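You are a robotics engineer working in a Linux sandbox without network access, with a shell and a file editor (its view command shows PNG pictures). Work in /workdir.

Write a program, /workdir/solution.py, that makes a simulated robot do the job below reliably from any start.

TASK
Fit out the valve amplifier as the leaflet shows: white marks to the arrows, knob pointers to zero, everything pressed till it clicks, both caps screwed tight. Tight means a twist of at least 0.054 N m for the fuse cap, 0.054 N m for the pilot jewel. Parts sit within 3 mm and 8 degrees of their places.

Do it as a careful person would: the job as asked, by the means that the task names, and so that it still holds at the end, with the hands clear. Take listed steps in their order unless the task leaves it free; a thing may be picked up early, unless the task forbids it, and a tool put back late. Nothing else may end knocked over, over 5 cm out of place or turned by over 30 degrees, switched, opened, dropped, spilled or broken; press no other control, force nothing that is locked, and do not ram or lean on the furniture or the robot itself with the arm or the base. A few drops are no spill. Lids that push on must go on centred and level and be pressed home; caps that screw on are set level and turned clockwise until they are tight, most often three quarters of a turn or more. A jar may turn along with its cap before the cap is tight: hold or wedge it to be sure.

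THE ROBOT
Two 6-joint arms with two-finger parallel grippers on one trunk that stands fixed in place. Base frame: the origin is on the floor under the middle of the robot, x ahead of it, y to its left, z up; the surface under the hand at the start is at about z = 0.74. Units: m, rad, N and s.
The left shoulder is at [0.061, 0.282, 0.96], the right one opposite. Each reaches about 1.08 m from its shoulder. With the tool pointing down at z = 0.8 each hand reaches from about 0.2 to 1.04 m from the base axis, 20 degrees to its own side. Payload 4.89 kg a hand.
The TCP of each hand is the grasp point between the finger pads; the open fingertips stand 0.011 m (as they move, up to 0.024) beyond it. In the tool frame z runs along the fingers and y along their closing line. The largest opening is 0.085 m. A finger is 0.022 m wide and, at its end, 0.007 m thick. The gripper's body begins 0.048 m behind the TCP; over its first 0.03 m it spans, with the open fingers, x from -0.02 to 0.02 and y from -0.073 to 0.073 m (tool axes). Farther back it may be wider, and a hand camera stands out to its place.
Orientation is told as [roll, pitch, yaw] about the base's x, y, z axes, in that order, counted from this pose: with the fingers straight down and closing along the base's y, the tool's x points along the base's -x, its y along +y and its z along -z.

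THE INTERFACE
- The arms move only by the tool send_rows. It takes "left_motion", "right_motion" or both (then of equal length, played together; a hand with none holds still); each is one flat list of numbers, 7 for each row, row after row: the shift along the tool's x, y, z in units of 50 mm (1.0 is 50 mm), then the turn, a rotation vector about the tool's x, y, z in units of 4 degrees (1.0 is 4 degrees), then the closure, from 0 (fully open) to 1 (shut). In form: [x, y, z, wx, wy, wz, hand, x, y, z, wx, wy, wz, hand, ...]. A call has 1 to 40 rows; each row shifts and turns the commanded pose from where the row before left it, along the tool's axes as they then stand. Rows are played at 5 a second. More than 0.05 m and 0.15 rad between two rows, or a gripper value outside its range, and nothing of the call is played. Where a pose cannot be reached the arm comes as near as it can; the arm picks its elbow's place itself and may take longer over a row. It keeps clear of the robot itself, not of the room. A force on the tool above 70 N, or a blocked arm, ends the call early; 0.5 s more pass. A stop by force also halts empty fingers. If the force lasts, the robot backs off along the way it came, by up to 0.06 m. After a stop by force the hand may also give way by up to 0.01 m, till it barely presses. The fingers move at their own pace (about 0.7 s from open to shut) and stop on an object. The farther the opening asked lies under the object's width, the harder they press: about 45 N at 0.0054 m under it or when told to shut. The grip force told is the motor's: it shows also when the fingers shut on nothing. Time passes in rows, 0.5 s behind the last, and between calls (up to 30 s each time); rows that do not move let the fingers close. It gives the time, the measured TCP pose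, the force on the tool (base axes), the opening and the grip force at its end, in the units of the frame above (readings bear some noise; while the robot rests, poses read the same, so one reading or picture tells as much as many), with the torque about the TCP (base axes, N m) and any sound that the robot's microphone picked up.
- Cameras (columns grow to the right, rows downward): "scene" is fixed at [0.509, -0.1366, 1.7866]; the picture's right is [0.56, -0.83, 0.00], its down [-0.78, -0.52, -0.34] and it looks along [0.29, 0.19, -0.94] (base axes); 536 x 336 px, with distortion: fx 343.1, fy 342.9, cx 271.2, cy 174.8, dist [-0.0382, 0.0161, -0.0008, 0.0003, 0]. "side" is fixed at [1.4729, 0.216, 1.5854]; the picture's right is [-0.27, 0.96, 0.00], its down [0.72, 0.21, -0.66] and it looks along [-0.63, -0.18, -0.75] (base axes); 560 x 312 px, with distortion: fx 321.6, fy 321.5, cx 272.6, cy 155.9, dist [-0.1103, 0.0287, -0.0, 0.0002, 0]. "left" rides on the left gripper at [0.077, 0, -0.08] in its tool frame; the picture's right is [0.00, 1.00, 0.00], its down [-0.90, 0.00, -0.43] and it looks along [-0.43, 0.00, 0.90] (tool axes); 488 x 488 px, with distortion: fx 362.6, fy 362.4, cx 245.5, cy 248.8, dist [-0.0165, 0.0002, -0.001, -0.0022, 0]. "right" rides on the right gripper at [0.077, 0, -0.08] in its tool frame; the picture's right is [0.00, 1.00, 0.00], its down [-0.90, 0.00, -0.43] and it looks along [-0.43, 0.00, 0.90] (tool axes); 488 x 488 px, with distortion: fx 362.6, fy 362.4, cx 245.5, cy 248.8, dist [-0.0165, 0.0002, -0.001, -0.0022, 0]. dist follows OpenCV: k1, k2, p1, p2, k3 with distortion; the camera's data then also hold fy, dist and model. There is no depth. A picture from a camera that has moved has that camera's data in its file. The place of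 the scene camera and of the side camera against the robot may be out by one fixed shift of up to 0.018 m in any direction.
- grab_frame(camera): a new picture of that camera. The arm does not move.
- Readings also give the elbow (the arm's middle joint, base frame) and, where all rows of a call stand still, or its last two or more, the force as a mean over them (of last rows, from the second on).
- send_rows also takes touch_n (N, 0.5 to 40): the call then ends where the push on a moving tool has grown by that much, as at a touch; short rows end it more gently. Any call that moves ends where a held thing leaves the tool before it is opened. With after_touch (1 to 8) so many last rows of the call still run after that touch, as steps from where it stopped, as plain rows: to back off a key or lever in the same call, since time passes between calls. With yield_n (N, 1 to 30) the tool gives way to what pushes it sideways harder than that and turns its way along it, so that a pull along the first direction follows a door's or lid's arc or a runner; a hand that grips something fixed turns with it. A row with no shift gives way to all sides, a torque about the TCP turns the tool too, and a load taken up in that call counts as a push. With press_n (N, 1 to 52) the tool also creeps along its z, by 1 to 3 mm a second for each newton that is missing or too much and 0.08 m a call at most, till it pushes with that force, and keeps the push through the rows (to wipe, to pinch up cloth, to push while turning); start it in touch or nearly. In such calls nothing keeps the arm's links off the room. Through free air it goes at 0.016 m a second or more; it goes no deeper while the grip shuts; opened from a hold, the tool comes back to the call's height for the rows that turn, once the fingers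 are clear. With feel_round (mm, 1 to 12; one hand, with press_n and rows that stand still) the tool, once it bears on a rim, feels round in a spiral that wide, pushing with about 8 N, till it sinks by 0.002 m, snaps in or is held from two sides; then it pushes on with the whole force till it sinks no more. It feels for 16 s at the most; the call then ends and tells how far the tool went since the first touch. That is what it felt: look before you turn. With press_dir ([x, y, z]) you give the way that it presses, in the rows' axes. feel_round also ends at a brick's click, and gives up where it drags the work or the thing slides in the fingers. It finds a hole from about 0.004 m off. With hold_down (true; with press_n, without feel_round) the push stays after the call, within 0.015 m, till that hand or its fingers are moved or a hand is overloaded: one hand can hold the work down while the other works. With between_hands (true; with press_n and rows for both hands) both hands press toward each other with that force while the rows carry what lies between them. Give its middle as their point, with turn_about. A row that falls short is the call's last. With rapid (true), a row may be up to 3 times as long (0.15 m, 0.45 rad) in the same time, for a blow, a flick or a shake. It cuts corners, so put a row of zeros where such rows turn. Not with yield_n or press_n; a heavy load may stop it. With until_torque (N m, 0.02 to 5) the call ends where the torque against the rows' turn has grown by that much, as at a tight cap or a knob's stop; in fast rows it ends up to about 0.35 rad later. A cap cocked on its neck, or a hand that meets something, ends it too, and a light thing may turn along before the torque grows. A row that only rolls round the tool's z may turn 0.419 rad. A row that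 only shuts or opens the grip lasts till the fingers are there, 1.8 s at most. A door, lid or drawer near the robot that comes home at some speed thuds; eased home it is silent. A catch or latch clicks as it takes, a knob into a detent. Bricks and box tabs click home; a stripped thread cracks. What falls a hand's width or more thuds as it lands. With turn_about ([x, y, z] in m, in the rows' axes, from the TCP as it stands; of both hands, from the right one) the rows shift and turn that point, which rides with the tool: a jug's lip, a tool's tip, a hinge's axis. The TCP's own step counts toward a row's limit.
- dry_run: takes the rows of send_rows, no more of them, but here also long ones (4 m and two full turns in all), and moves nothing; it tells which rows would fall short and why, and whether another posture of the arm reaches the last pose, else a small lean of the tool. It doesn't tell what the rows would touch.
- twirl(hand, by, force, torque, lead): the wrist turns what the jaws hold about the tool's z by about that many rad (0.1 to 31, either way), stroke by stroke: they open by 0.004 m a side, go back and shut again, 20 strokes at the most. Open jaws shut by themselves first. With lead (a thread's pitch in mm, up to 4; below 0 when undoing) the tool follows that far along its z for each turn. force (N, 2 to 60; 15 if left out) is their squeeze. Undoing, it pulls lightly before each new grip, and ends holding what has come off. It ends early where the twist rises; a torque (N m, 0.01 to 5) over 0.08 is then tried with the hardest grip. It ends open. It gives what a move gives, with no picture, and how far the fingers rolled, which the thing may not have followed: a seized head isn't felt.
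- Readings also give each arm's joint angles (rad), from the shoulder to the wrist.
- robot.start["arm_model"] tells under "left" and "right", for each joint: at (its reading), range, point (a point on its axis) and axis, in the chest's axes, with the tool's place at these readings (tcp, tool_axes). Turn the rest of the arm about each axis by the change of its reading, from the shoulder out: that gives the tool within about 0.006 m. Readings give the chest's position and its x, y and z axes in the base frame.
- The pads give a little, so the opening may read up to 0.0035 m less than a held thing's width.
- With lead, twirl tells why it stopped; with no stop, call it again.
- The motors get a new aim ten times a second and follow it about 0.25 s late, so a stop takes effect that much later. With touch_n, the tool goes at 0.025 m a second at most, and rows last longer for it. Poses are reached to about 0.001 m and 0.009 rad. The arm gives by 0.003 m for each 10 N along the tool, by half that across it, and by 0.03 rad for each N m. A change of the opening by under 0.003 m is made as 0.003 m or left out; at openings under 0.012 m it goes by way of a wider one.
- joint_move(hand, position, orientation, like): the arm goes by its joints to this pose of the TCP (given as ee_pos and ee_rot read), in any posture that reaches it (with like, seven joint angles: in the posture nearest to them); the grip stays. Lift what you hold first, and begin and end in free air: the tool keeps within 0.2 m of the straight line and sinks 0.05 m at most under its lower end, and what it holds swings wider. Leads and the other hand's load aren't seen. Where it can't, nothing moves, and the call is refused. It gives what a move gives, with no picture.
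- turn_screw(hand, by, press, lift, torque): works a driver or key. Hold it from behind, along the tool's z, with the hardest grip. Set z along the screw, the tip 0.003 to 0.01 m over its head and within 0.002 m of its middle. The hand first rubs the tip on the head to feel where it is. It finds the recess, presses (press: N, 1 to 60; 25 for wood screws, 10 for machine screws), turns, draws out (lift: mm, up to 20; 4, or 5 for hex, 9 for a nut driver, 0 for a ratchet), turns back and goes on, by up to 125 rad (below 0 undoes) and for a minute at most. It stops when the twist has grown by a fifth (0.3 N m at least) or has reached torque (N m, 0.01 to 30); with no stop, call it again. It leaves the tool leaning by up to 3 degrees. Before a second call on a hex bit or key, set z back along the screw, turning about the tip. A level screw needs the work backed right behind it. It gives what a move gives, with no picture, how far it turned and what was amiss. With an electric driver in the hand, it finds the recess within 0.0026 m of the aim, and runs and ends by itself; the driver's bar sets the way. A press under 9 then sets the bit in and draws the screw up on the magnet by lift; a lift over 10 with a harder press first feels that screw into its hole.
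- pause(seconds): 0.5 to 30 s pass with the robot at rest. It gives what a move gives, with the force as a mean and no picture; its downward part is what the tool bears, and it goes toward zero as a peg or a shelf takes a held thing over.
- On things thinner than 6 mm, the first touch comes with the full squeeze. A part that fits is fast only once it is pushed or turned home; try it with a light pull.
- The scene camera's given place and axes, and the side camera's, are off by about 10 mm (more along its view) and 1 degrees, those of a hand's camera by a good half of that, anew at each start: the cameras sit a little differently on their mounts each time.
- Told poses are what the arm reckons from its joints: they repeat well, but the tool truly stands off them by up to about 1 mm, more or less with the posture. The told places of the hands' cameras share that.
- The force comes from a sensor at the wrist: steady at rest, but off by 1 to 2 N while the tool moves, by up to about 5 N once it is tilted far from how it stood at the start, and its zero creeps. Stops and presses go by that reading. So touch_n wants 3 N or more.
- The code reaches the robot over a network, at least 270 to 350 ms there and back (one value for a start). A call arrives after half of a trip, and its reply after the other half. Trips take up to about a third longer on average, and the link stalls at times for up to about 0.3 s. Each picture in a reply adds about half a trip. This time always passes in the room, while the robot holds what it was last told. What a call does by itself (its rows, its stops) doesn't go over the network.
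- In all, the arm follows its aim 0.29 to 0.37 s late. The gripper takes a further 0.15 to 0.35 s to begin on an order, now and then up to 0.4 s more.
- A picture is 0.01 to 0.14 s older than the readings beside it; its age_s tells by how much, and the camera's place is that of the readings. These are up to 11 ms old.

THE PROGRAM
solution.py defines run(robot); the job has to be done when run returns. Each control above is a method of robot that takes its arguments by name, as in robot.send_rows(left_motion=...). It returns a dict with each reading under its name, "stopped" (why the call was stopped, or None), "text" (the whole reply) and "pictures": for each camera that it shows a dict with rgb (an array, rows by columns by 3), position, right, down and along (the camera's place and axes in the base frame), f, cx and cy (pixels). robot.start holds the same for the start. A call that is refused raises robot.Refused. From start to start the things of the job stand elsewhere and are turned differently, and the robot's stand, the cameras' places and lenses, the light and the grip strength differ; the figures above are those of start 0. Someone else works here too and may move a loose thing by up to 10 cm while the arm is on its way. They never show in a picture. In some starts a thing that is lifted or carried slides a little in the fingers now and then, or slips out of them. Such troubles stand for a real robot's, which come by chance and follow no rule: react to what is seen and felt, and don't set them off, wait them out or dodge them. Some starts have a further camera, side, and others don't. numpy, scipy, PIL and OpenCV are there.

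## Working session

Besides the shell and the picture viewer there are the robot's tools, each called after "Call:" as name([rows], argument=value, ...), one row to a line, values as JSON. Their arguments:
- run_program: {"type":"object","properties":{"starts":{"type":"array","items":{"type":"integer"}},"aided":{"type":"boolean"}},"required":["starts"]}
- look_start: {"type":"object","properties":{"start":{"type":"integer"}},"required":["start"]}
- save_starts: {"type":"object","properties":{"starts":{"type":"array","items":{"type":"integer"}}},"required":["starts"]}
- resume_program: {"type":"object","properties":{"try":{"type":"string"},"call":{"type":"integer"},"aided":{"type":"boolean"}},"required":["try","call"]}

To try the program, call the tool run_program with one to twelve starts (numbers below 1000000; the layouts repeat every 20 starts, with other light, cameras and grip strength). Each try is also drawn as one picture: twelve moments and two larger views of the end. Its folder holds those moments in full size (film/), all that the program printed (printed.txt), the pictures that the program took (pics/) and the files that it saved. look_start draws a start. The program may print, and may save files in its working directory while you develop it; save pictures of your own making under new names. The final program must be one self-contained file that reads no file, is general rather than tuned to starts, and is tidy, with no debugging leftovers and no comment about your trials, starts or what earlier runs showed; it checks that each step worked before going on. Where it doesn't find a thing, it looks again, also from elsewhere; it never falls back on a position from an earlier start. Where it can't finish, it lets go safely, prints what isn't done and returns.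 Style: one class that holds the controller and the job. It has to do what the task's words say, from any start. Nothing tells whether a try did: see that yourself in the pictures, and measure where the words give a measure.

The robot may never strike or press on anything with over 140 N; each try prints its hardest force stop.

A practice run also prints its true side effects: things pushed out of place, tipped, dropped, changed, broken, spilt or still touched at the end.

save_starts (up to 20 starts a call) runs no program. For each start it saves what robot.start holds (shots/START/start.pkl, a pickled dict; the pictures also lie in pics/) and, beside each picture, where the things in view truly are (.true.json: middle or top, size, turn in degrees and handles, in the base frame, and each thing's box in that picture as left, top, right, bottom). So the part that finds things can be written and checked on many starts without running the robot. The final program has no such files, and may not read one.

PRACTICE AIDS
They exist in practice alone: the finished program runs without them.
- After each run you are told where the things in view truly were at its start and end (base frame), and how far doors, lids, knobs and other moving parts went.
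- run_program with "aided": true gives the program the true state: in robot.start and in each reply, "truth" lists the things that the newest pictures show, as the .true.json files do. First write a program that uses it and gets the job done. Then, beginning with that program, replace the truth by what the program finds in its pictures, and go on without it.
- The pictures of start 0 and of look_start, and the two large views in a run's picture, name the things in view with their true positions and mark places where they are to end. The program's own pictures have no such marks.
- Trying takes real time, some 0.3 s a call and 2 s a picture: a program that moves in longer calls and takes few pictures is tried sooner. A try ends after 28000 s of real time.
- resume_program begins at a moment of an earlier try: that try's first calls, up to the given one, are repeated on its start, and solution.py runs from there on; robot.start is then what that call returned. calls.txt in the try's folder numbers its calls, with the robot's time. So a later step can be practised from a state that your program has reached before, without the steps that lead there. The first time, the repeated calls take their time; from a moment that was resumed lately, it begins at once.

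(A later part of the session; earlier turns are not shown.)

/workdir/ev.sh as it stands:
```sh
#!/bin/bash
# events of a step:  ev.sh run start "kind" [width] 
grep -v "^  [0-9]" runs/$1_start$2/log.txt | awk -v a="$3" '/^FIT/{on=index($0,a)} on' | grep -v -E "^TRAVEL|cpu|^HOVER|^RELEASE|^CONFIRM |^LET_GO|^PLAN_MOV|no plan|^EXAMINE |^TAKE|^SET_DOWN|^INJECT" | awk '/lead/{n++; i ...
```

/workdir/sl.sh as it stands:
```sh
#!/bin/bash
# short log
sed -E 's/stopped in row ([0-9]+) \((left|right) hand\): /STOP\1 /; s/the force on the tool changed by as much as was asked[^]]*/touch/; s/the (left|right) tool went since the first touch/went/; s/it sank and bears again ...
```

Call:
run_program(starts=[0,1,3,4,5,8,9,10], aided=true)

```text
start 0: the program ran to its end; ended at 2529 s after 1150 calls; force stops 0; side effects: none; picture: runs/019_start0/film.png
truly, at the start (base frame, m): mains fuse middle [0.758, 0.335, 0.765], turned -90.0 degrees; rectifier valve middle [0.925, 0.405, 0.802], turned -75.0 degrees; power valve middle [0.925, 0.265, 0.802], turned -75.0 degrees; power valve middle [0.925, 0.335, 0.802], turned -89.0 degrees; can capacitor middle [0.84, 0.265, 0.787], turned -101.0 degrees; can capacitor middle [0.84, 0.405, 0.787], turned -112.0 degrees; input transformer middle [0.84, 0.335, 0.78], turned -96.0 degrees; preamp valve middle [0.925, -0.225, 0.791], turned -95.0 degrees; preamp valve middle [0.925, -0.295, 0.791], turned -113.0 degrees; preamp valve middle [0.925, -0.365, 0.791], turned -113.0 degrees; valve shield middle [0.84, -0.225, 0.791], turned -90.0 degrees; valve shield middle [0.84, -0.295, 0.791], turned -90.0 degrees; valve shield middle [0.84, -0.365, 0.791], turned -90.0 degrees; pilot bulb middle [0.758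, 0.265, 0.763], turned -90.0 degrees; fuse cap middle [0.69, 0.37, 0.762], turned -90.0 degrees; pilot jewel middle [0.69, 0.3, 0.764], turned -90.0 degrees
truly, at the end (base frame, m): mains fuse middle [0.758, 0.335, 0.765], turned -90.0 degrees; rectifier valve middle [0.917, 0.075, 0.848], turned -90.0 degrees; power valve middle [0.918, -0.05, 0.848], turned -90.0 degrees; power valve middle [0.918, 0.012, 0.848], turned -90.0 degrees; can capacitor middle [0.837, 0.11, 0.833], turned -90.0 degrees; can capacitor middle [0.837, 0.17, 0.833], turned -89.0 degrees; input transformer middle [0.838, -0.13, 0.827], turned -90.0 degrees; preamp valve middle [0.838, 0.05, 0.837], turned -89.0 degrees; preamp valve middle [0.838, -0.01, 0.837], turned -91.0 degrees; preamp valve middle [0.838, -0.07, 0.837], turned -90.0 degrees; valve shield middle [0.838, 0.05, 0.84], turned -88.0 degrees; valve shield middle [0.838, -0.01, 0.84], turned -90.0 degrees; valve shield middle [0.838, -0.07, 0.84], turned -90.0 degrees; pilot bulb middle [0.77, 0.12, 0.812], turned -88.0 degrees; fuse cap middle [0.69, 0.37, 0.762], turned -90.0 degrees; pilot jewel middle [0.69, 0.3, 0.764], turned -90.0 degrees
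Setback: the power valve slipped out of the fingers.
Setback: the fingers met something on their way to the power valve.
Setback: the preamp valve slipped out of the fingers.
Setback: no grip on the fuse would do.
Setback: the fingers did not close on the fuse.
Setback: the fingers did not close on the fuse.
Setback: the fingers did not close on the fuse.
Setback: the fingers did not close on the fuse.
  ~~~~~~~~~~~~~~~~~~~~~^^
  File "solution.py", line 1447, in g
    r=f(self,*a,**k)
  File "solution.py", line 926, in follow_amplifier
    views = self.look_round(on_panel(self.chassis, (-40, 0, 0)), 260)
  File "solution.py", line 985, in look_round
    views.append(self.look())
                 ~~~~~~~~~^^
  File "solution.py", line 886, in look
    picture = self.robot.grab_frame(camera=self.hand)["pictures"][self.hand]
              ~~~~~~~~~~~~~~~~~~~~~^^^^^^^^^^^^^^^^^^
  File "solution.py", line 1422, in call
    assert s.n<1150,'call cap'
           ^^^^^^^^
AssertionError: call cap

start 1: the program ran to its end; ended at 1793 s after 854 calls; force stops 0; side effects: none; picture: runs/019_start1/film.png
truly, at the start (base frame, m): mains fuse middle [0.758, 0.335, 0.765], turned -90.0 degrees; rectifier valve middle [0.925, 0.405, 0.802], turned -75.0 degrees; power valve middle [0.925, 0.265, 0.802], turned -75.0 degrees; power valve middle [0.925, 0.335, 0.802], turned -89.0 degrees; can capacitor middle [0.84, 0.265, 0.787], turned -101.0 degrees; can capacitor middle [0.84, 0.405, 0.787], turned -112.0 degrees; input transformer middle [0.84, 0.335, 0.78], turned -96.0 degrees; preamp valve middle [0.925, -0.225, 0.791], turned -95.0 degrees; preamp valve middle [0.925, -0.295, 0.791], turned -113.0 degrees; preamp valve middle [0.925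, -0.365, 0.791], turned -113.0 degrees; valve shield middle [0.84, -0.225, 0.791], turned -90.0 degrees; valve shield middle [0.84, -0.295, 0.791], turned -90.0 degrees; valve shield middle [0.84, -0.365, 0.791], turned -90.0 degrees; pilot bulb middle [0.758, 0.265, 0.763], turned -90.0 degrees; fuse cap middle [0.69, 0.37, 0.762], turned -90.0 degrees; pilot jewel middle [0.69, 0.3, 0.764], turned -90.0 degrees
truly, at the end (base frame, m): rectifier valve middle [0.917, 0.075, 0.848], turned -90.0 degrees; power valve middle [0.917, -0.05, 0.848], turned -90.0 degrees; power valve middle [0.918, 0.012, 0.848], turned -89.0 degrees; can capacitor middle [0.839, 0.11, 0.839], turned -102.0 degrees; can capacitor middle [0.838, 0.17, 0.834], turned -87.0 degrees; input transformer middle [0.837, -0.13, 0.827], turned -88.0 degrees; preamp valve middle [0.837, 0.05, 0.837], turned -90.0 degrees; preamp valve middle [0.838, -0.01, 0.837], turned -89.0 degrees; preamp valve middle [0.837, -0.07, 0.837], turned -91.0 degrees; valve shield middle [0.837, 0.05, 0.84], turned -90.0 degrees; valve shield middle [0.837, -0.01, 0.84], turned -92.0 degrees; valve shield middle [0.837, -0.07, 0.84], turned -90.0 degrees; fuse cap middle [0.769, 0.17, 0.821], turned -89.0 degrees; pilot jewel middle [0.769, 0.12, 0.817], turned -90.0 degrees; red pointer knob middle [0.769, 0.06, 0.81], turned -91.0 degrees; cream pointer knob middle [0.769, 0.0, 0.81], turned -91.0 degrees
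Setback: the power valve slipped out of the fingers.
Setback: the input transformer slipped out of the fingers.
Setback: the can slipped out of the fingers.
Setback: the jewel slipped out of the fingers.
The amplifier is fitted out.

start 3: the program ran to its end; ended at 1590 s after 786 calls; force stops 0; side effects: none; picture: runs/019_start3/film.png
truly, at the start (base frame, m): mains fuse middle [0.758, 0.335, 0.765], turned -90.0 degrees; rectifier valve middle [0.925, 0.405, 0.802], turned -75.0 degrees; power valve middle [0.925, 0.265, 0.802], turned -75.0 degrees; power valve middle [0.925, 0.335, 0.802], turned -89.0 degrees; can capacitor middle [0.84, 0.265, 0.787], turned -101.0 degrees; can capacitor middle [0.84, 0.405, 0.787], turned -112.0 degrees; input transformer middle [0.84, 0.335, 0.78], turned -96.0 degrees; preamp valve middle [0.925, -0.225, 0.791], turned -95.0 degrees; preamp valve middle [0.925, -0.295, 0.791], turned -113.0 degrees; preamp valve middle [0.925, -0.365, 0.791], turned -113.0 degrees; valve shield middle [0.84, -0.225, 0.791], turned -90.0 degrees; valve shield middle [0.84, -0.295, 0.791], turned -90.0 degrees; valve shield middle [0.84, -0.365, 0.791], turned -90.0 degrees; pilot bulb middle [0.758, 0.265, 0.763], turned -90.0 degrees; fuse cap middle [0.69, 0.37, 0.762], turned -90.0 degrees; pilot jewel middle [0.69, 0.3, 0.764], turned -90.0 degrees
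truly, at the end (base frame, m): rectifier valve middle [0.917, 0.075, 0.849], turned -89.0 degrees; power valve middle [0.917, -0.05, 0.848], turned -90.0 degrees; power valve middle [0.918, 0.012, 0.849], turned -87.0 degrees; can capacitor middle [0.839, 0.11, 0.834], turned -90.0 degrees; can capacitor middle [0.838, 0.17, 0.834], turned -91.0 degrees; input transformer middle [0.837, -0.13, 0.827], turned -91.0 degrees; preamp valve middle [0.837, 0.05, 0.837], turned -89.0 degrees; preamp valve middle [0.837, -0.01, 0.837], turned -90.0 degrees; preamp valve middle [0.837, -0.07, 0.837], turned -91.0 degrees; valve shield middle [0.837, 0.05, 0.84], turned -90.0 degrees; valve shield middle [0.837, -0.01, 0.84], turned -90.0 degrees; valve shield middle [0.837, -0.07, 0.84], turned -90.0 degrees; pilot bulb middle [0.769, 0.12, 0.812], turned -90.0 degrees; fuse cap middle [0.769, 0.17, 0.821], turned -87.0 degrees; pilot jewel middle [0.769, 0.12, 0.817], turned -90.0 degrees; red pointer knob middle [0.769, 0.06, 0.81], turned -91.0 degrees
Setback: the can slipped out of the fingers.
Setback: the preamp valve slipped out of the fingers.
Setback: the red knob slipped out of the fingers.
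Setback: the black knob slipped out of the fingers.
The amplifier is fitted out.

start 4: the program ran to its end; ended at 2511 s after 1150 calls; force stops 0; side effects: none; picture: runs/019_start4/film.png
truly, at the start (base frame, m): mains fuse middle [0.758, 0.335, 0.765], turned -90.0 degrees; rectifier valve middle [0.925, 0.405, 0.802], turned -75.0 degrees; power valve middle [0.925, 0.265, 0.802], turned -75.0 degrees; power valve middle [0.925, 0.335, 0.802], turned -89.0 degrees; can capacitor middle [0.84, 0.265, 0.787], turned -101.0 degrees; can capacitor middle [0.84, 0.405, 0.787], turned -112.0 degrees; input transformer middle [0.84, 0.335, 0.78], turned -96.0 degrees; preamp valve middle [0.925, -0.225, 0.791], turned -95.0 degrees; preamp valve middle [0.925, -0.295, 0.791], turned -113.0 degrees; preamp valve middle [0.925, -0.365, 0.791], turned -113.0 degrees; valve shield middle [0.84, -0.225, 0.791], turned -90.0 degrees; valve shield middle [0.84, -0.295, 0.791], turned -90.0 degrees; valve shield middle [0.84, -0.365, 0.791], turned -90.0 degrees; pilot bulb middle [0.758, 0.265, 0.763], turned -90.0 degrees; fuse cap middle [0.69, 0.37, 0.762], turned -90.0 degrees; pilot jewel middle [0.69, 0.3, 0.764], turned -90.0 degrees
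truly, at the end (base frame, m): mains fuse middle [0.758, 0.335, 0.765], turned -90.0 degrees; rectifier valve middle [0.917, 0.075, 0.849], turned -91.0 degrees; power valve middle [0.916, -0.05, 0.849], turned -90.0 degrees; power valve middle [0.918, 0.012, 0.849], turned -90.0 degrees; can capacitor middle [0.837, 0.11, 0.834], turned -88.0 degrees; can capacitor middle [0.837, 0.17, 0.833], turned -90.0 degrees; input transformer middle [0.837, -0.13, 0.827], turned -89.0 degrees; preamp valve middle [0.838, 0.05, 0.837], turned -89.0 degrees; preamp valve middle [0.837, -0.01, 0.837], turned -89.0 degrees; preamp valve middle [0.837, -0.07, 0.838], turned -89.0 degrees; valve shield middle [0.837, 0.05, 0.84], turned -91.0 degrees; valve shield middle [0.837, -0.01, 0.84], turned -90.0 degrees; valve shield middle [0.837, -0.07, 0.84], turned -90.0 degrees; pilot bulb middle [0.769, 0.12, 0.812], turned 120.0 degrees; fuse cap middle [0.69, 0.37, 0.762], turned -90.0 degrees; pilot jewel middle [0.69, 0.3, 0.764], turned -90.0 degrees
Setback: the power valve slipped out of the fingers.
Setback: the rectifier slipped out of the fingers.
Setback: the shield slipped out of the fingers.
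Setback: the bulb slipped out of the fingers.
Setback: the fingers met something on their way to the bulb.
Setback: the fingers met something on their way to the bulb.
Setback: the fingers did not close on the fuse.
Setback: the fingers met something on their way to the fuse.
^^^^^^^^^^^^^^
  File "solution.py", line 770, in move
    stopped = self.slide(position, axes, **options)
  File "solution.py", line 760, in slide
    stopped = self.play(rows[done:done + 40], **options)
  File "solution.py", line 1485, in _play2
    return _play(self,rows,**o)
  File "solution.py", line 745, in play
    self.note(self.robot.send_rows(**{f"{self.hand}_motion": motion}, **options))
              ~~~~~~~~~~~~~~~~~~~~^^^^^^^^^^^^^^^^^^^^^^^^^^^^^^^^^^^^^^^^^^^^^^
  File "solution.py", line 1422, in call
    assert s.n<1150,'call cap'
           ^^^^^^^^
AssertionError: call cap

start 5: the program ran to its end; ended at 1047 s after 419 calls; force stops 0; side effects: none; picture: runs/019_start5/film.png
truly, at the start (base frame, m): mains fuse middle [0.758, 0.335, 0.765], turned -90.0 degrees; rectifier valve middle [0.925, 0.405, 0.802], turned -75.0 degrees; power valve middle [0.925, 0.265, 0.802], turned -75.0 degrees; power valve middle [0.925, 0.335, 0.802], turned -89.0 degrees; can capacitor middle [0.84, 0.265, 0.787], turned -101.0 degrees; can capacitor middle [0.84, 0.405, 0.787], turned -112.0 degrees; input transformer middle [0.84, 0.335, 0.78], turned -96.0 degrees; preamp valve middle [0.925, -0.225, 0.791], turned -95.0 degrees; preamp valve middle [0.925, -0.295, 0.791], turned -113.0 degrees; preamp valve middle [0.925, -0.365, 0.791], turned -113.0 degrees; valve shield middle [0.84, -0.225, 0.791], turned -90.0 degrees; valve shield middle [0.84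, -0.295, 0.791], turned -90.0 degrees; valve shield middle [0.84, -0.365, 0.791], turned -90.0 degrees; pilot bulb middle [0.758, 0.265, 0.763], turned -90.0 degrees; fuse cap middle [0.69, 0.37, 0.762], turned -90.0 degrees; pilot jewel middle [0.69, 0.3, 0.764], turned -90.0 degrees
truly, at the end (base frame, m): mains fuse middle [0.758, 0.335, 0.765], turned -90.0 degrees; rectifier valve middle [1.114, 0.385, 0.758], turned -169.0 degrees; power valve middle [0.917, -0.05, 0.849], turned -93.0 degrees; power valve middle [0.917, 0.012, 0.849], turned -90.0 degrees; can capacitor middle [0.84, 0.265, 0.787], turned -101.0 degrees; can capacitor middle [0.84, 0.405, 0.787], turned -112.0 degrees; input transformer middle [0.84, 0.335, 0.78], turned -96.0 degrees; preamp valve middle [0.925, -0.225, 0.791], turned -95.0 degrees; preamp valve middle [0.925, -0.295, 0.791], turned -113.0 degrees; preamp valve middle [0.925, -0.365, 0.791], turned -113.0 degrees; valve shield middle [0.84, -0.225, 0.791], turned -90.0 degrees; valve shield middle [0.84, -0.295, 0.791], turned -90.0 degrees; valve shield middle [0.84, -0.365, 0.791], turned -90.0 degrees; pilot bulb middle [0.758, 0.265, 0.763], turned -90.0 degrees; fuse cap middle [0.69, 0.37, 0.762], turned -90.0 degrees; pilot jewel middle [0.69, 0.3, 0.764], turned -90.0 degrees
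Setback: the rectifier slipped out of the fingers.
Setback: no grip on the rectifier would do.
Stopped: no rectifier was found. Not fitted: rectifier, input transformer, can, can, preamp valve, preamp valve, preamp valve, shield, shield, shield, bulb, fuse, jewel, fuse cap, red knob, cream knob, cream knob, black knob

start 8: the program ran to its end; ended at 2475 s after 1150 calls; force stops 0; side effects: none; picture: runs/019_start8/film.png
truly, at the start (base frame, m): mains fuse middle [0.758, 0.335, 0.765], turned -90.0 degrees; rectifier valve middle [0.925, 0.405, 0.802], turned -75.0 degrees; power valve middle [0.925, 0.265, 0.802], turned -75.0 degrees; power valve middle [0.925, 0.335, 0.802], turned -89.0 degrees; can capacitor middle [0.84, 0.265, 0.787], turned -101.0 degrees; can capacitor middle [0.84, 0.405, 0.787], turned -112.0 degrees; input transformer middle [0.84, 0.335, 0.78], turned -96.0 degrees; preamp valve middle [0.925, -0.225, 0.791], turned -95.0 degrees; preamp valve middle [0.925, -0.295, 0.791], turned -113.0 degrees; preamp valve middle [0.925, -0.365, 0.791], turned -113.0 degrees; valve shield middle [0.84, -0.225, 0.791], turned -90.0 degrees; valve shield middle [0.84, -0.295, 0.791], turned -90.0 degrees; valve shield middle [0.84, -0.365, 0.791], turned -90.0 degrees; pilot bulb middle [0.758, 0.265, 0.763], turned -90.0 degrees; fuse cap middle [0.69, 0.37, 0.762], turned -90.0 degrees; pilot jewel middle [0.69, 0.3, 0.764], turned -90.0 degrees
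truly, at the end (base frame, m): mains fuse middle [0.758, 0.335, 0.765], turned -90.0 degrees; rectifier valve middle [0.917, 0.075, 0.848], turned -91.0 degrees; power valve middle [0.918, -0.05, 0.848], turned -90.0 degrees; power valve middle [0.917, 0.012, 0.848], turned -90.0 degrees; can capacitor middle [0.837, 0.11, 0.833], turned -92.0 degrees; can capacitor middle [0.837, 0.17, 0.833], turned -90.0 degrees; input transformer middle [0.838, -0.13, 0.827], turned -91.0 degrees; preamp valve middle [0.838, 0.05, 0.837], turned -88.0 degrees; preamp valve middle [0.837, -0.01, 0.837], turned -89.0 degrees; preamp valve middle [0.838, -0.07, 0.837], turned -87.0 degrees; valve shield middle [0.837, 0.05, 0.84], turned -90.0 degrees; valve shield middle [0.837, -0.01, 0.84], turned -90.0 degrees; valve shield middle [0.837, -0.07, 0.84], turned -149.0 degrees; fuse cap middle [0.69, 0.37, 0.762], turned -90.0 degrees; pilot jewel middle [0.69, 0.3, 0.764], turned -90.0 degrees; red pointer knob middle [0.76, -0.365, 0.759], turned -65.0 degrees
Setback: the can slipped out of the fingers.
Setback: the preamp valve slipped out of the fingers.
Setback: the shield slipped out of the fingers.
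Setback: the shield slipped out of the fingers.
Setback: the fingers did not close on the fuse.
Setback: the fingers did not close on the fuse.
Setback: the fingers did not close on the fuse.
^^^^^^^^^^^^^^
  File "solution.py", line 770, in move
    stopped = self.slide(position, axes, **options)
  File "solution.py", line 760, in slide
    stopped = self.play(rows[done:done + 40], **options)
  File "solution.py", line 1485, in _play2
    return _play(self,rows,**o)
  File "solution.py", line 745, in play
    self.note(self.robot.send_rows(**{f"{self.hand}_motion": motion}, **options))
              ~~~~~~~~~~~~~~~~~~~~^^^^^^^^^^^^^^^^^^^^^^^^^^^^^^^^^^^^^^^^^^^^^^
  File "solution.py", line 1422, in call
    assert s.n<1150,'call cap'
           ^^^^^^^^
AssertionError: call cap

start 9: the program ran to its end; ended at 2052 s after 948 calls; force stops 0; side effects: none; picture: runs/019_start9/film.png
truly, at the start (base frame, m): mains fuse middle [0.758, 0.335, 0.765], turned -90.0 degrees; rectifier valve middle [0.925, 0.405, 0.802], turned -75.0 degrees; power valve middle [0.925, 0.265, 0.802], turned -75.0 degrees; power valve middle [0.925, 0.335, 0.802], turned -89.0 degrees; can capacitor middle [0.84, 0.265, 0.787], turned -101.0 degrees; can capacitor middle [0.84, 0.405, 0.787], turned -112.0 degrees; input transformer middle [0.84, 0.335, 0.78], turned -96.0 degrees; preamp valve middle [0.925, -0.225, 0.791], turned -95.0 degrees; preamp valve middle [0.925, -0.295, 0.791], turned -113.0 degrees; preamp valve middle [0.925, -0.365, 0.791], turned -113.0 degrees; valve shield middle [0.84, -0.225, 0.791], turned -90.0 degrees; valve shield middle [0.84, -0.295, 0.791], turned -90.0 degrees; valve shield middle [0.84, -0.365, 0.791],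 turned -90.0 degrees; pilot bulb middle [0.758, 0.265, 0.763], turned -90.0 degrees; fuse cap middle [0.69, 0.37, 0.762], turned -90.0 degrees; pilot jewel middle [0.69, 0.3, 0.764], turned -90.0 degrees
truly, at the end (base frame, m): rectifier valve middle [0.917, 0.075, 0.849], turned -90.0 degrees; power valve middle [0.917, -0.05, 0.848], turned -89.0 degrees; power valve middle [0.917, 0.012, 0.848], turned -89.0 degrees; can capacitor middle [0.839, 0.11, 0.835], turned -91.0 degrees; can capacitor middle [0.837, 0.17, 0.833], turned -89.0 degrees; input transformer middle [0.837, -0.13, 0.827], turned -89.0 degrees; preamp valve middle [0.837, 0.05, 0.837], turned -85.0 degrees; preamp valve middle [0.837, -0.01, 0.837], turned -89.0 degrees; preamp valve middle [0.838, -0.07, 0.837], turned -89.0 degrees; valve shield middle [0.837, 0.05, 0.84], turned -90.0 degrees; valve shield middle [0.837, -0.01, 0.84], turned -91.0 degrees; valve shield middle [0.837, -0.07, 0.84], turned -92.0 degrees; fuse cap middle [0.769, 0.17, 0.821], turned -90.0 degrees; pilot jewel middle [0.769, 0.12, 0.817], turned -90.0 degrees; red pointer knob middle [0.769, 0.06, 0.81], turned -90.0 degrees; cream pointer knob middle [0.769, 0.0, 0.81], turned -89.0 degrees
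Setback: the input transformer slipped out of the fingers.
Setback: the preamp valve slipped out of the fingers.
Setback: the red knob slipped out of the fingers.
Setback: the black knob slipped out of the fingers.
The amplifier is fitted out.

start 10: the program ran to its end; ended at 887 s after 374 calls; force stops 0; side effects: none; picture: runs/019_start10/film.png
truly, at the start (base frame, m): rectifier valve middle [0.925, 0.405, 0.802], turned -75.0 degrees; power valve middle [0.925, 0.265, 0.802], turned -75.0 degrees; power valve middle [0.925, 0.335, 0.802], turned -89.0 degrees; can capacitor middle [0.84, 0.265, 0.787], turned -101.0 degrees; can capacitor middle [0.84, 0.405, 0.787], turned -112.0 degrees; input transformer middle [0.84, 0.335, 0.78], turned -96.0 degrees; preamp valve middle [0.925, -0.225, 0.791], turned -95.0 degrees; preamp valve middle [0.925, -0.295, 0.791], turned -113.0 degrees; preamp valve middle [0.925, -0.365, 0.791], turned -113.0 degrees; valve shield middle [0.84, -0.225, 0.791], turned -90.0 degrees; valve shield middle [0.84, -0.295, 0.791], turned -90.0 degrees; valve shield middle [0.84, -0.365, 0.791], turned -90.0 degrees; pilot bulb middle [0.758, 0.265, 0.763], turned -90.0 degrees; fuse cap middle [0.69, 0.37, 0.762], turned -90.0 degrees; pilot jewel middle [0.69, 0.3, 0.764], turned -90.0 degrees; red pointer knob middle [0.76, -0.365, 0.759], turned -65.0 degrees
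truly, at the end (base frame, m): mains fuse middle [0.758, 0.335, 0.765], turned -90.0 degrees; rectifier valve middle [1.073, 0.366, 0.759], turned -10.0 degrees; power valve middle [0.917, -0.05, 0.848], turned -90.0 degrees; power valve middle [0.917, 0.012, 0.848], turned -89.0 degrees; can capacitor middle [0.84, 0.265, 0.787], turned -101.0 degrees; can capacitor middle [0.84, 0.405, 0.787], turned -112.0 degrees; input transformer middle [0.84, 0.335, 0.78], turned -96.0 degrees; preamp valve middle [0.925, -0.225, 0.791], turned -95.0 degrees; preamp valve middle [0.925, -0.295, 0.791], turned -113.0 degrees; preamp valve middle [0.925, -0.365, 0.791], turned -113.0 degrees; valve shield middle [0.84, -0.225, 0.791], turned -90.0 degrees; valve shield middle [0.84, -0.295, 0.791], turned -90.0 degrees; valve shield middle [0.84, -0.365, 0.791], turned -90.0 degrees; pilot bulb middle [0.758, 0.265, 0.763], turned -90.0 degrees; fuse cap middle [0.69, 0.37, 0.762], turned -90.0 degrees; pilot jewel middle [0.69, 0.3, 0.764], turned -90.0 degrees
Setback: the rectifier slipped out of the fingers.
Stopped: no rectifier was found. Not fitted: rectifier, input transformer, can, can, preamp valve, preamp valve, preamp valve, shield, shield, shield, bulb, fuse, jewel, fuse cap, red knob, cream knob, cream knob, black knob
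```

```bash
cd /workdir; grep -h "^cpu" runs/019_start*/log.txt | xargs; for s in 0 1 3 4 5 8 9 10; do echo $s $(grep -h loose runs/019_start$s/log.txt | sed -E 's/.*<([a-z ]+) \[.* s0(.[0-9]+)>/\1\2/' | tail -5 | xargs) n=$(grep -c loose runs/019_start$s/log.txt); done; ./ev.sh 019 0 "FIT power" | head -12;  ./ev.sh 019 1 "FIT can" | grep -v -E "lead|missing"; 
```

```text
cpu 460.470803225 MB 521 cpu 197.56132242 MB 474 cpu 222.076923136 MB 486 cpu 142.056381408 MB 504 cpu 419.948476638 MB 519 cpu 283.759326252 MB 487 cpu 424.160474513 MB 520 cpu 226.960079292 MB 495
0 rectifier.33 input transformer.32 power valve.31 bulb.31 jewel.25 n=19
1 rectifier.32 input transformer.30 jewel.27 bulb.23 fuse.19 n=20
3 rectifier.33 power valve.32 bulb.30 jewel.24 fuse.17 n=20
4 bulb.29 input transformer.28 power valve.27 rectifier.27 jewel.22 n=19
5 power valve.35 input transformer.34 jewel.30 bulb.25 fuse.19 n=20
8 power valve.32 input transformer.31 rectifier.30 jewel.25 bulb.25 n=19
9 rectifier.37 input transformer.36 bulb.32 jewel.28 fuse.18 n=20
10 power valve.32 input transformer.31 bulb.27 jewel.26 fuse.17 n=20
FIT (80, -70) 13.5
SEARCH [827 119.2 778.9]
 lead <fuse [824.2 2.5 828.2] ax[30.7 -68.9 -65.6] m- s0.07> T[11 -216.6 -26.8] m-180.0 tilt 0
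 missing ['fuse'] last <jewel [691.1 300.2 748.1] ax[0 0 100] m- s0.25>
SEARCH [826.8 -80.8 778.9]
 lead <fuse [914.2 59.6 827.9] ax[2.8 78 -62.6] m- s0.12> T[10.4 193.1 -16 ] m-165.0 tilt 0
EXD <fuse [911.6 78.6 827.4] ax[68.6 0.1 -72.7] m- s0.22> T[2.6 186.4 -13.9] m-165.0 tilt 0
 missing ['fuse'] last <jewel [691.1 300.2 748.1] ax[0 0 100] m- s0.25>
SEARCH [817.2 349.2 778.9]
 lead <fuse [589.8 239.3 776.3] ax[-37.5 -68.2 -62.8] m- s0.34> T[106.1 141.4 -4.4] m-180.0 tilt 0
EXD <fuse [607.7 253.3 768.9] ax[-13.9 9 -98.6] m- s0.08> T[84.4 115.3 8.6] m-180.0 tilt 0
 lead <fuse [607.7 260.4 769.1] ax[-13.7 5.9 -98.9] m- s0.08> T[84.5 108.7 8.4] m-180.0 tilt 0
FIT can (0, 90) 13.5
 plan [833.4 237 806.1] [27.6 -8.8 -81.7] w34 <can [839.5 266 765.6] ax[0 0 100] m- s0.40> [-20.7 -10.2 -63.7]
CHK <can [838.8 258.3 777.5] ax[-6.6 -77.1 63.4] m164.9 s0.51> T[0.7 -0.8 -1 ] m159.0 tilt 52
CHK <can [839.6 258.4 777.4] ax[-6.6 -77.1 63.4] m164.9 s0.48> T[-0.1 -0.9 -0.8] m159.0 tilt 52
INSPECT <can [839.4 265.9 786.3] ax[-0.6 0.3 100 ] m174.3 s0.21> tool [4.3 -0.3 35.1] T[-0.3 0 -1 ] m-179.0 tilt 1
EXD <can [839.2 266.9 765.3] ax[0 0 100] m-179.5 s0.46> T[-0.2 -0.9 -1 ] m-180.0 tilt 0
CHK <can [839.7 266.9 765.2] ax[0 0 100] m-179.1 s0.38> T[-0.7 -0.9 -0.9] m-180.0 tilt 0
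CHK <can [839.7 266.7 765.3] ax[0 0 100] m-179.1 s0.36> T[-0.7 -0.7 -1 ] m-180.0 tilt 0
!!: the can slipped out of the fingers.
FOLLOW_AMPLIFIER
 chassis [837 20.9 798 -0 ] [837.1 20.7 797.1 -0.2] 48
FIT can (0, 90) 13.5
SEARCH [817.4 349.7 779.6]
EXD <can [840.7 261.7 765.4] ax[0 0 100] m-176.6 s0.45> T[0.3 -0.7 -1.2] m-176.0 tilt 0
CHK <can [840.9 261.3 765.2] ax[0 0 100] m-177.0 s0.36> T[0.1 -0.3 -1 ] m-176.0 tilt 0
CHK <can [841 261.6 765.2] ax[0 0 100] m-176.6 s0.38> T[0 -0.6 -0.9] m-176.0 tilt 0
INSPECT <can [836.9 111.7 831.6] ax[0.5 -0.2 100 ] m-179.2 s0.23> tool [14.5 0.4 53.9] T[-0 -0.7 -0.3] m-179.0 tilt 0
CONFIRMED <can [837.1 110.7 811.5] ax[-0.5 0.9 100 ] m-179.5 s0.35> [0.1 -0.3 0 ] T[-0 -0.9 -1.3] m-180.0 tilt 0
FIT can (0, 150) 13.5
CHK <can [840.1 405.8 764.9] ax[0 0 100] m156.5 s0.37> T[-0.1 -0.8 -0.6] m158.0 tilt 0
CHK <can [840.3 405.4 765.1] ax[0 0 100] m156.9 s0.30> T[-0.3 -0.4 -0.8] m158.0 tilt 0
INSPECT <can [837.8 170.5 831.9] ax[0.4 0.3 100 ] m178.9 s0.23> tool [14 -0.1 53.6] T[-0.9 -0.6 -0.6] m-179.0 tilt 0
CONFIRMED <can [837 171.4 812.1] ax[2.3 0.4 100 ] m-176.4 s0.34> [-0.1 0.4 0.6] T[0.5 -1.5 -0.8] m-177.0 tilt 2
```

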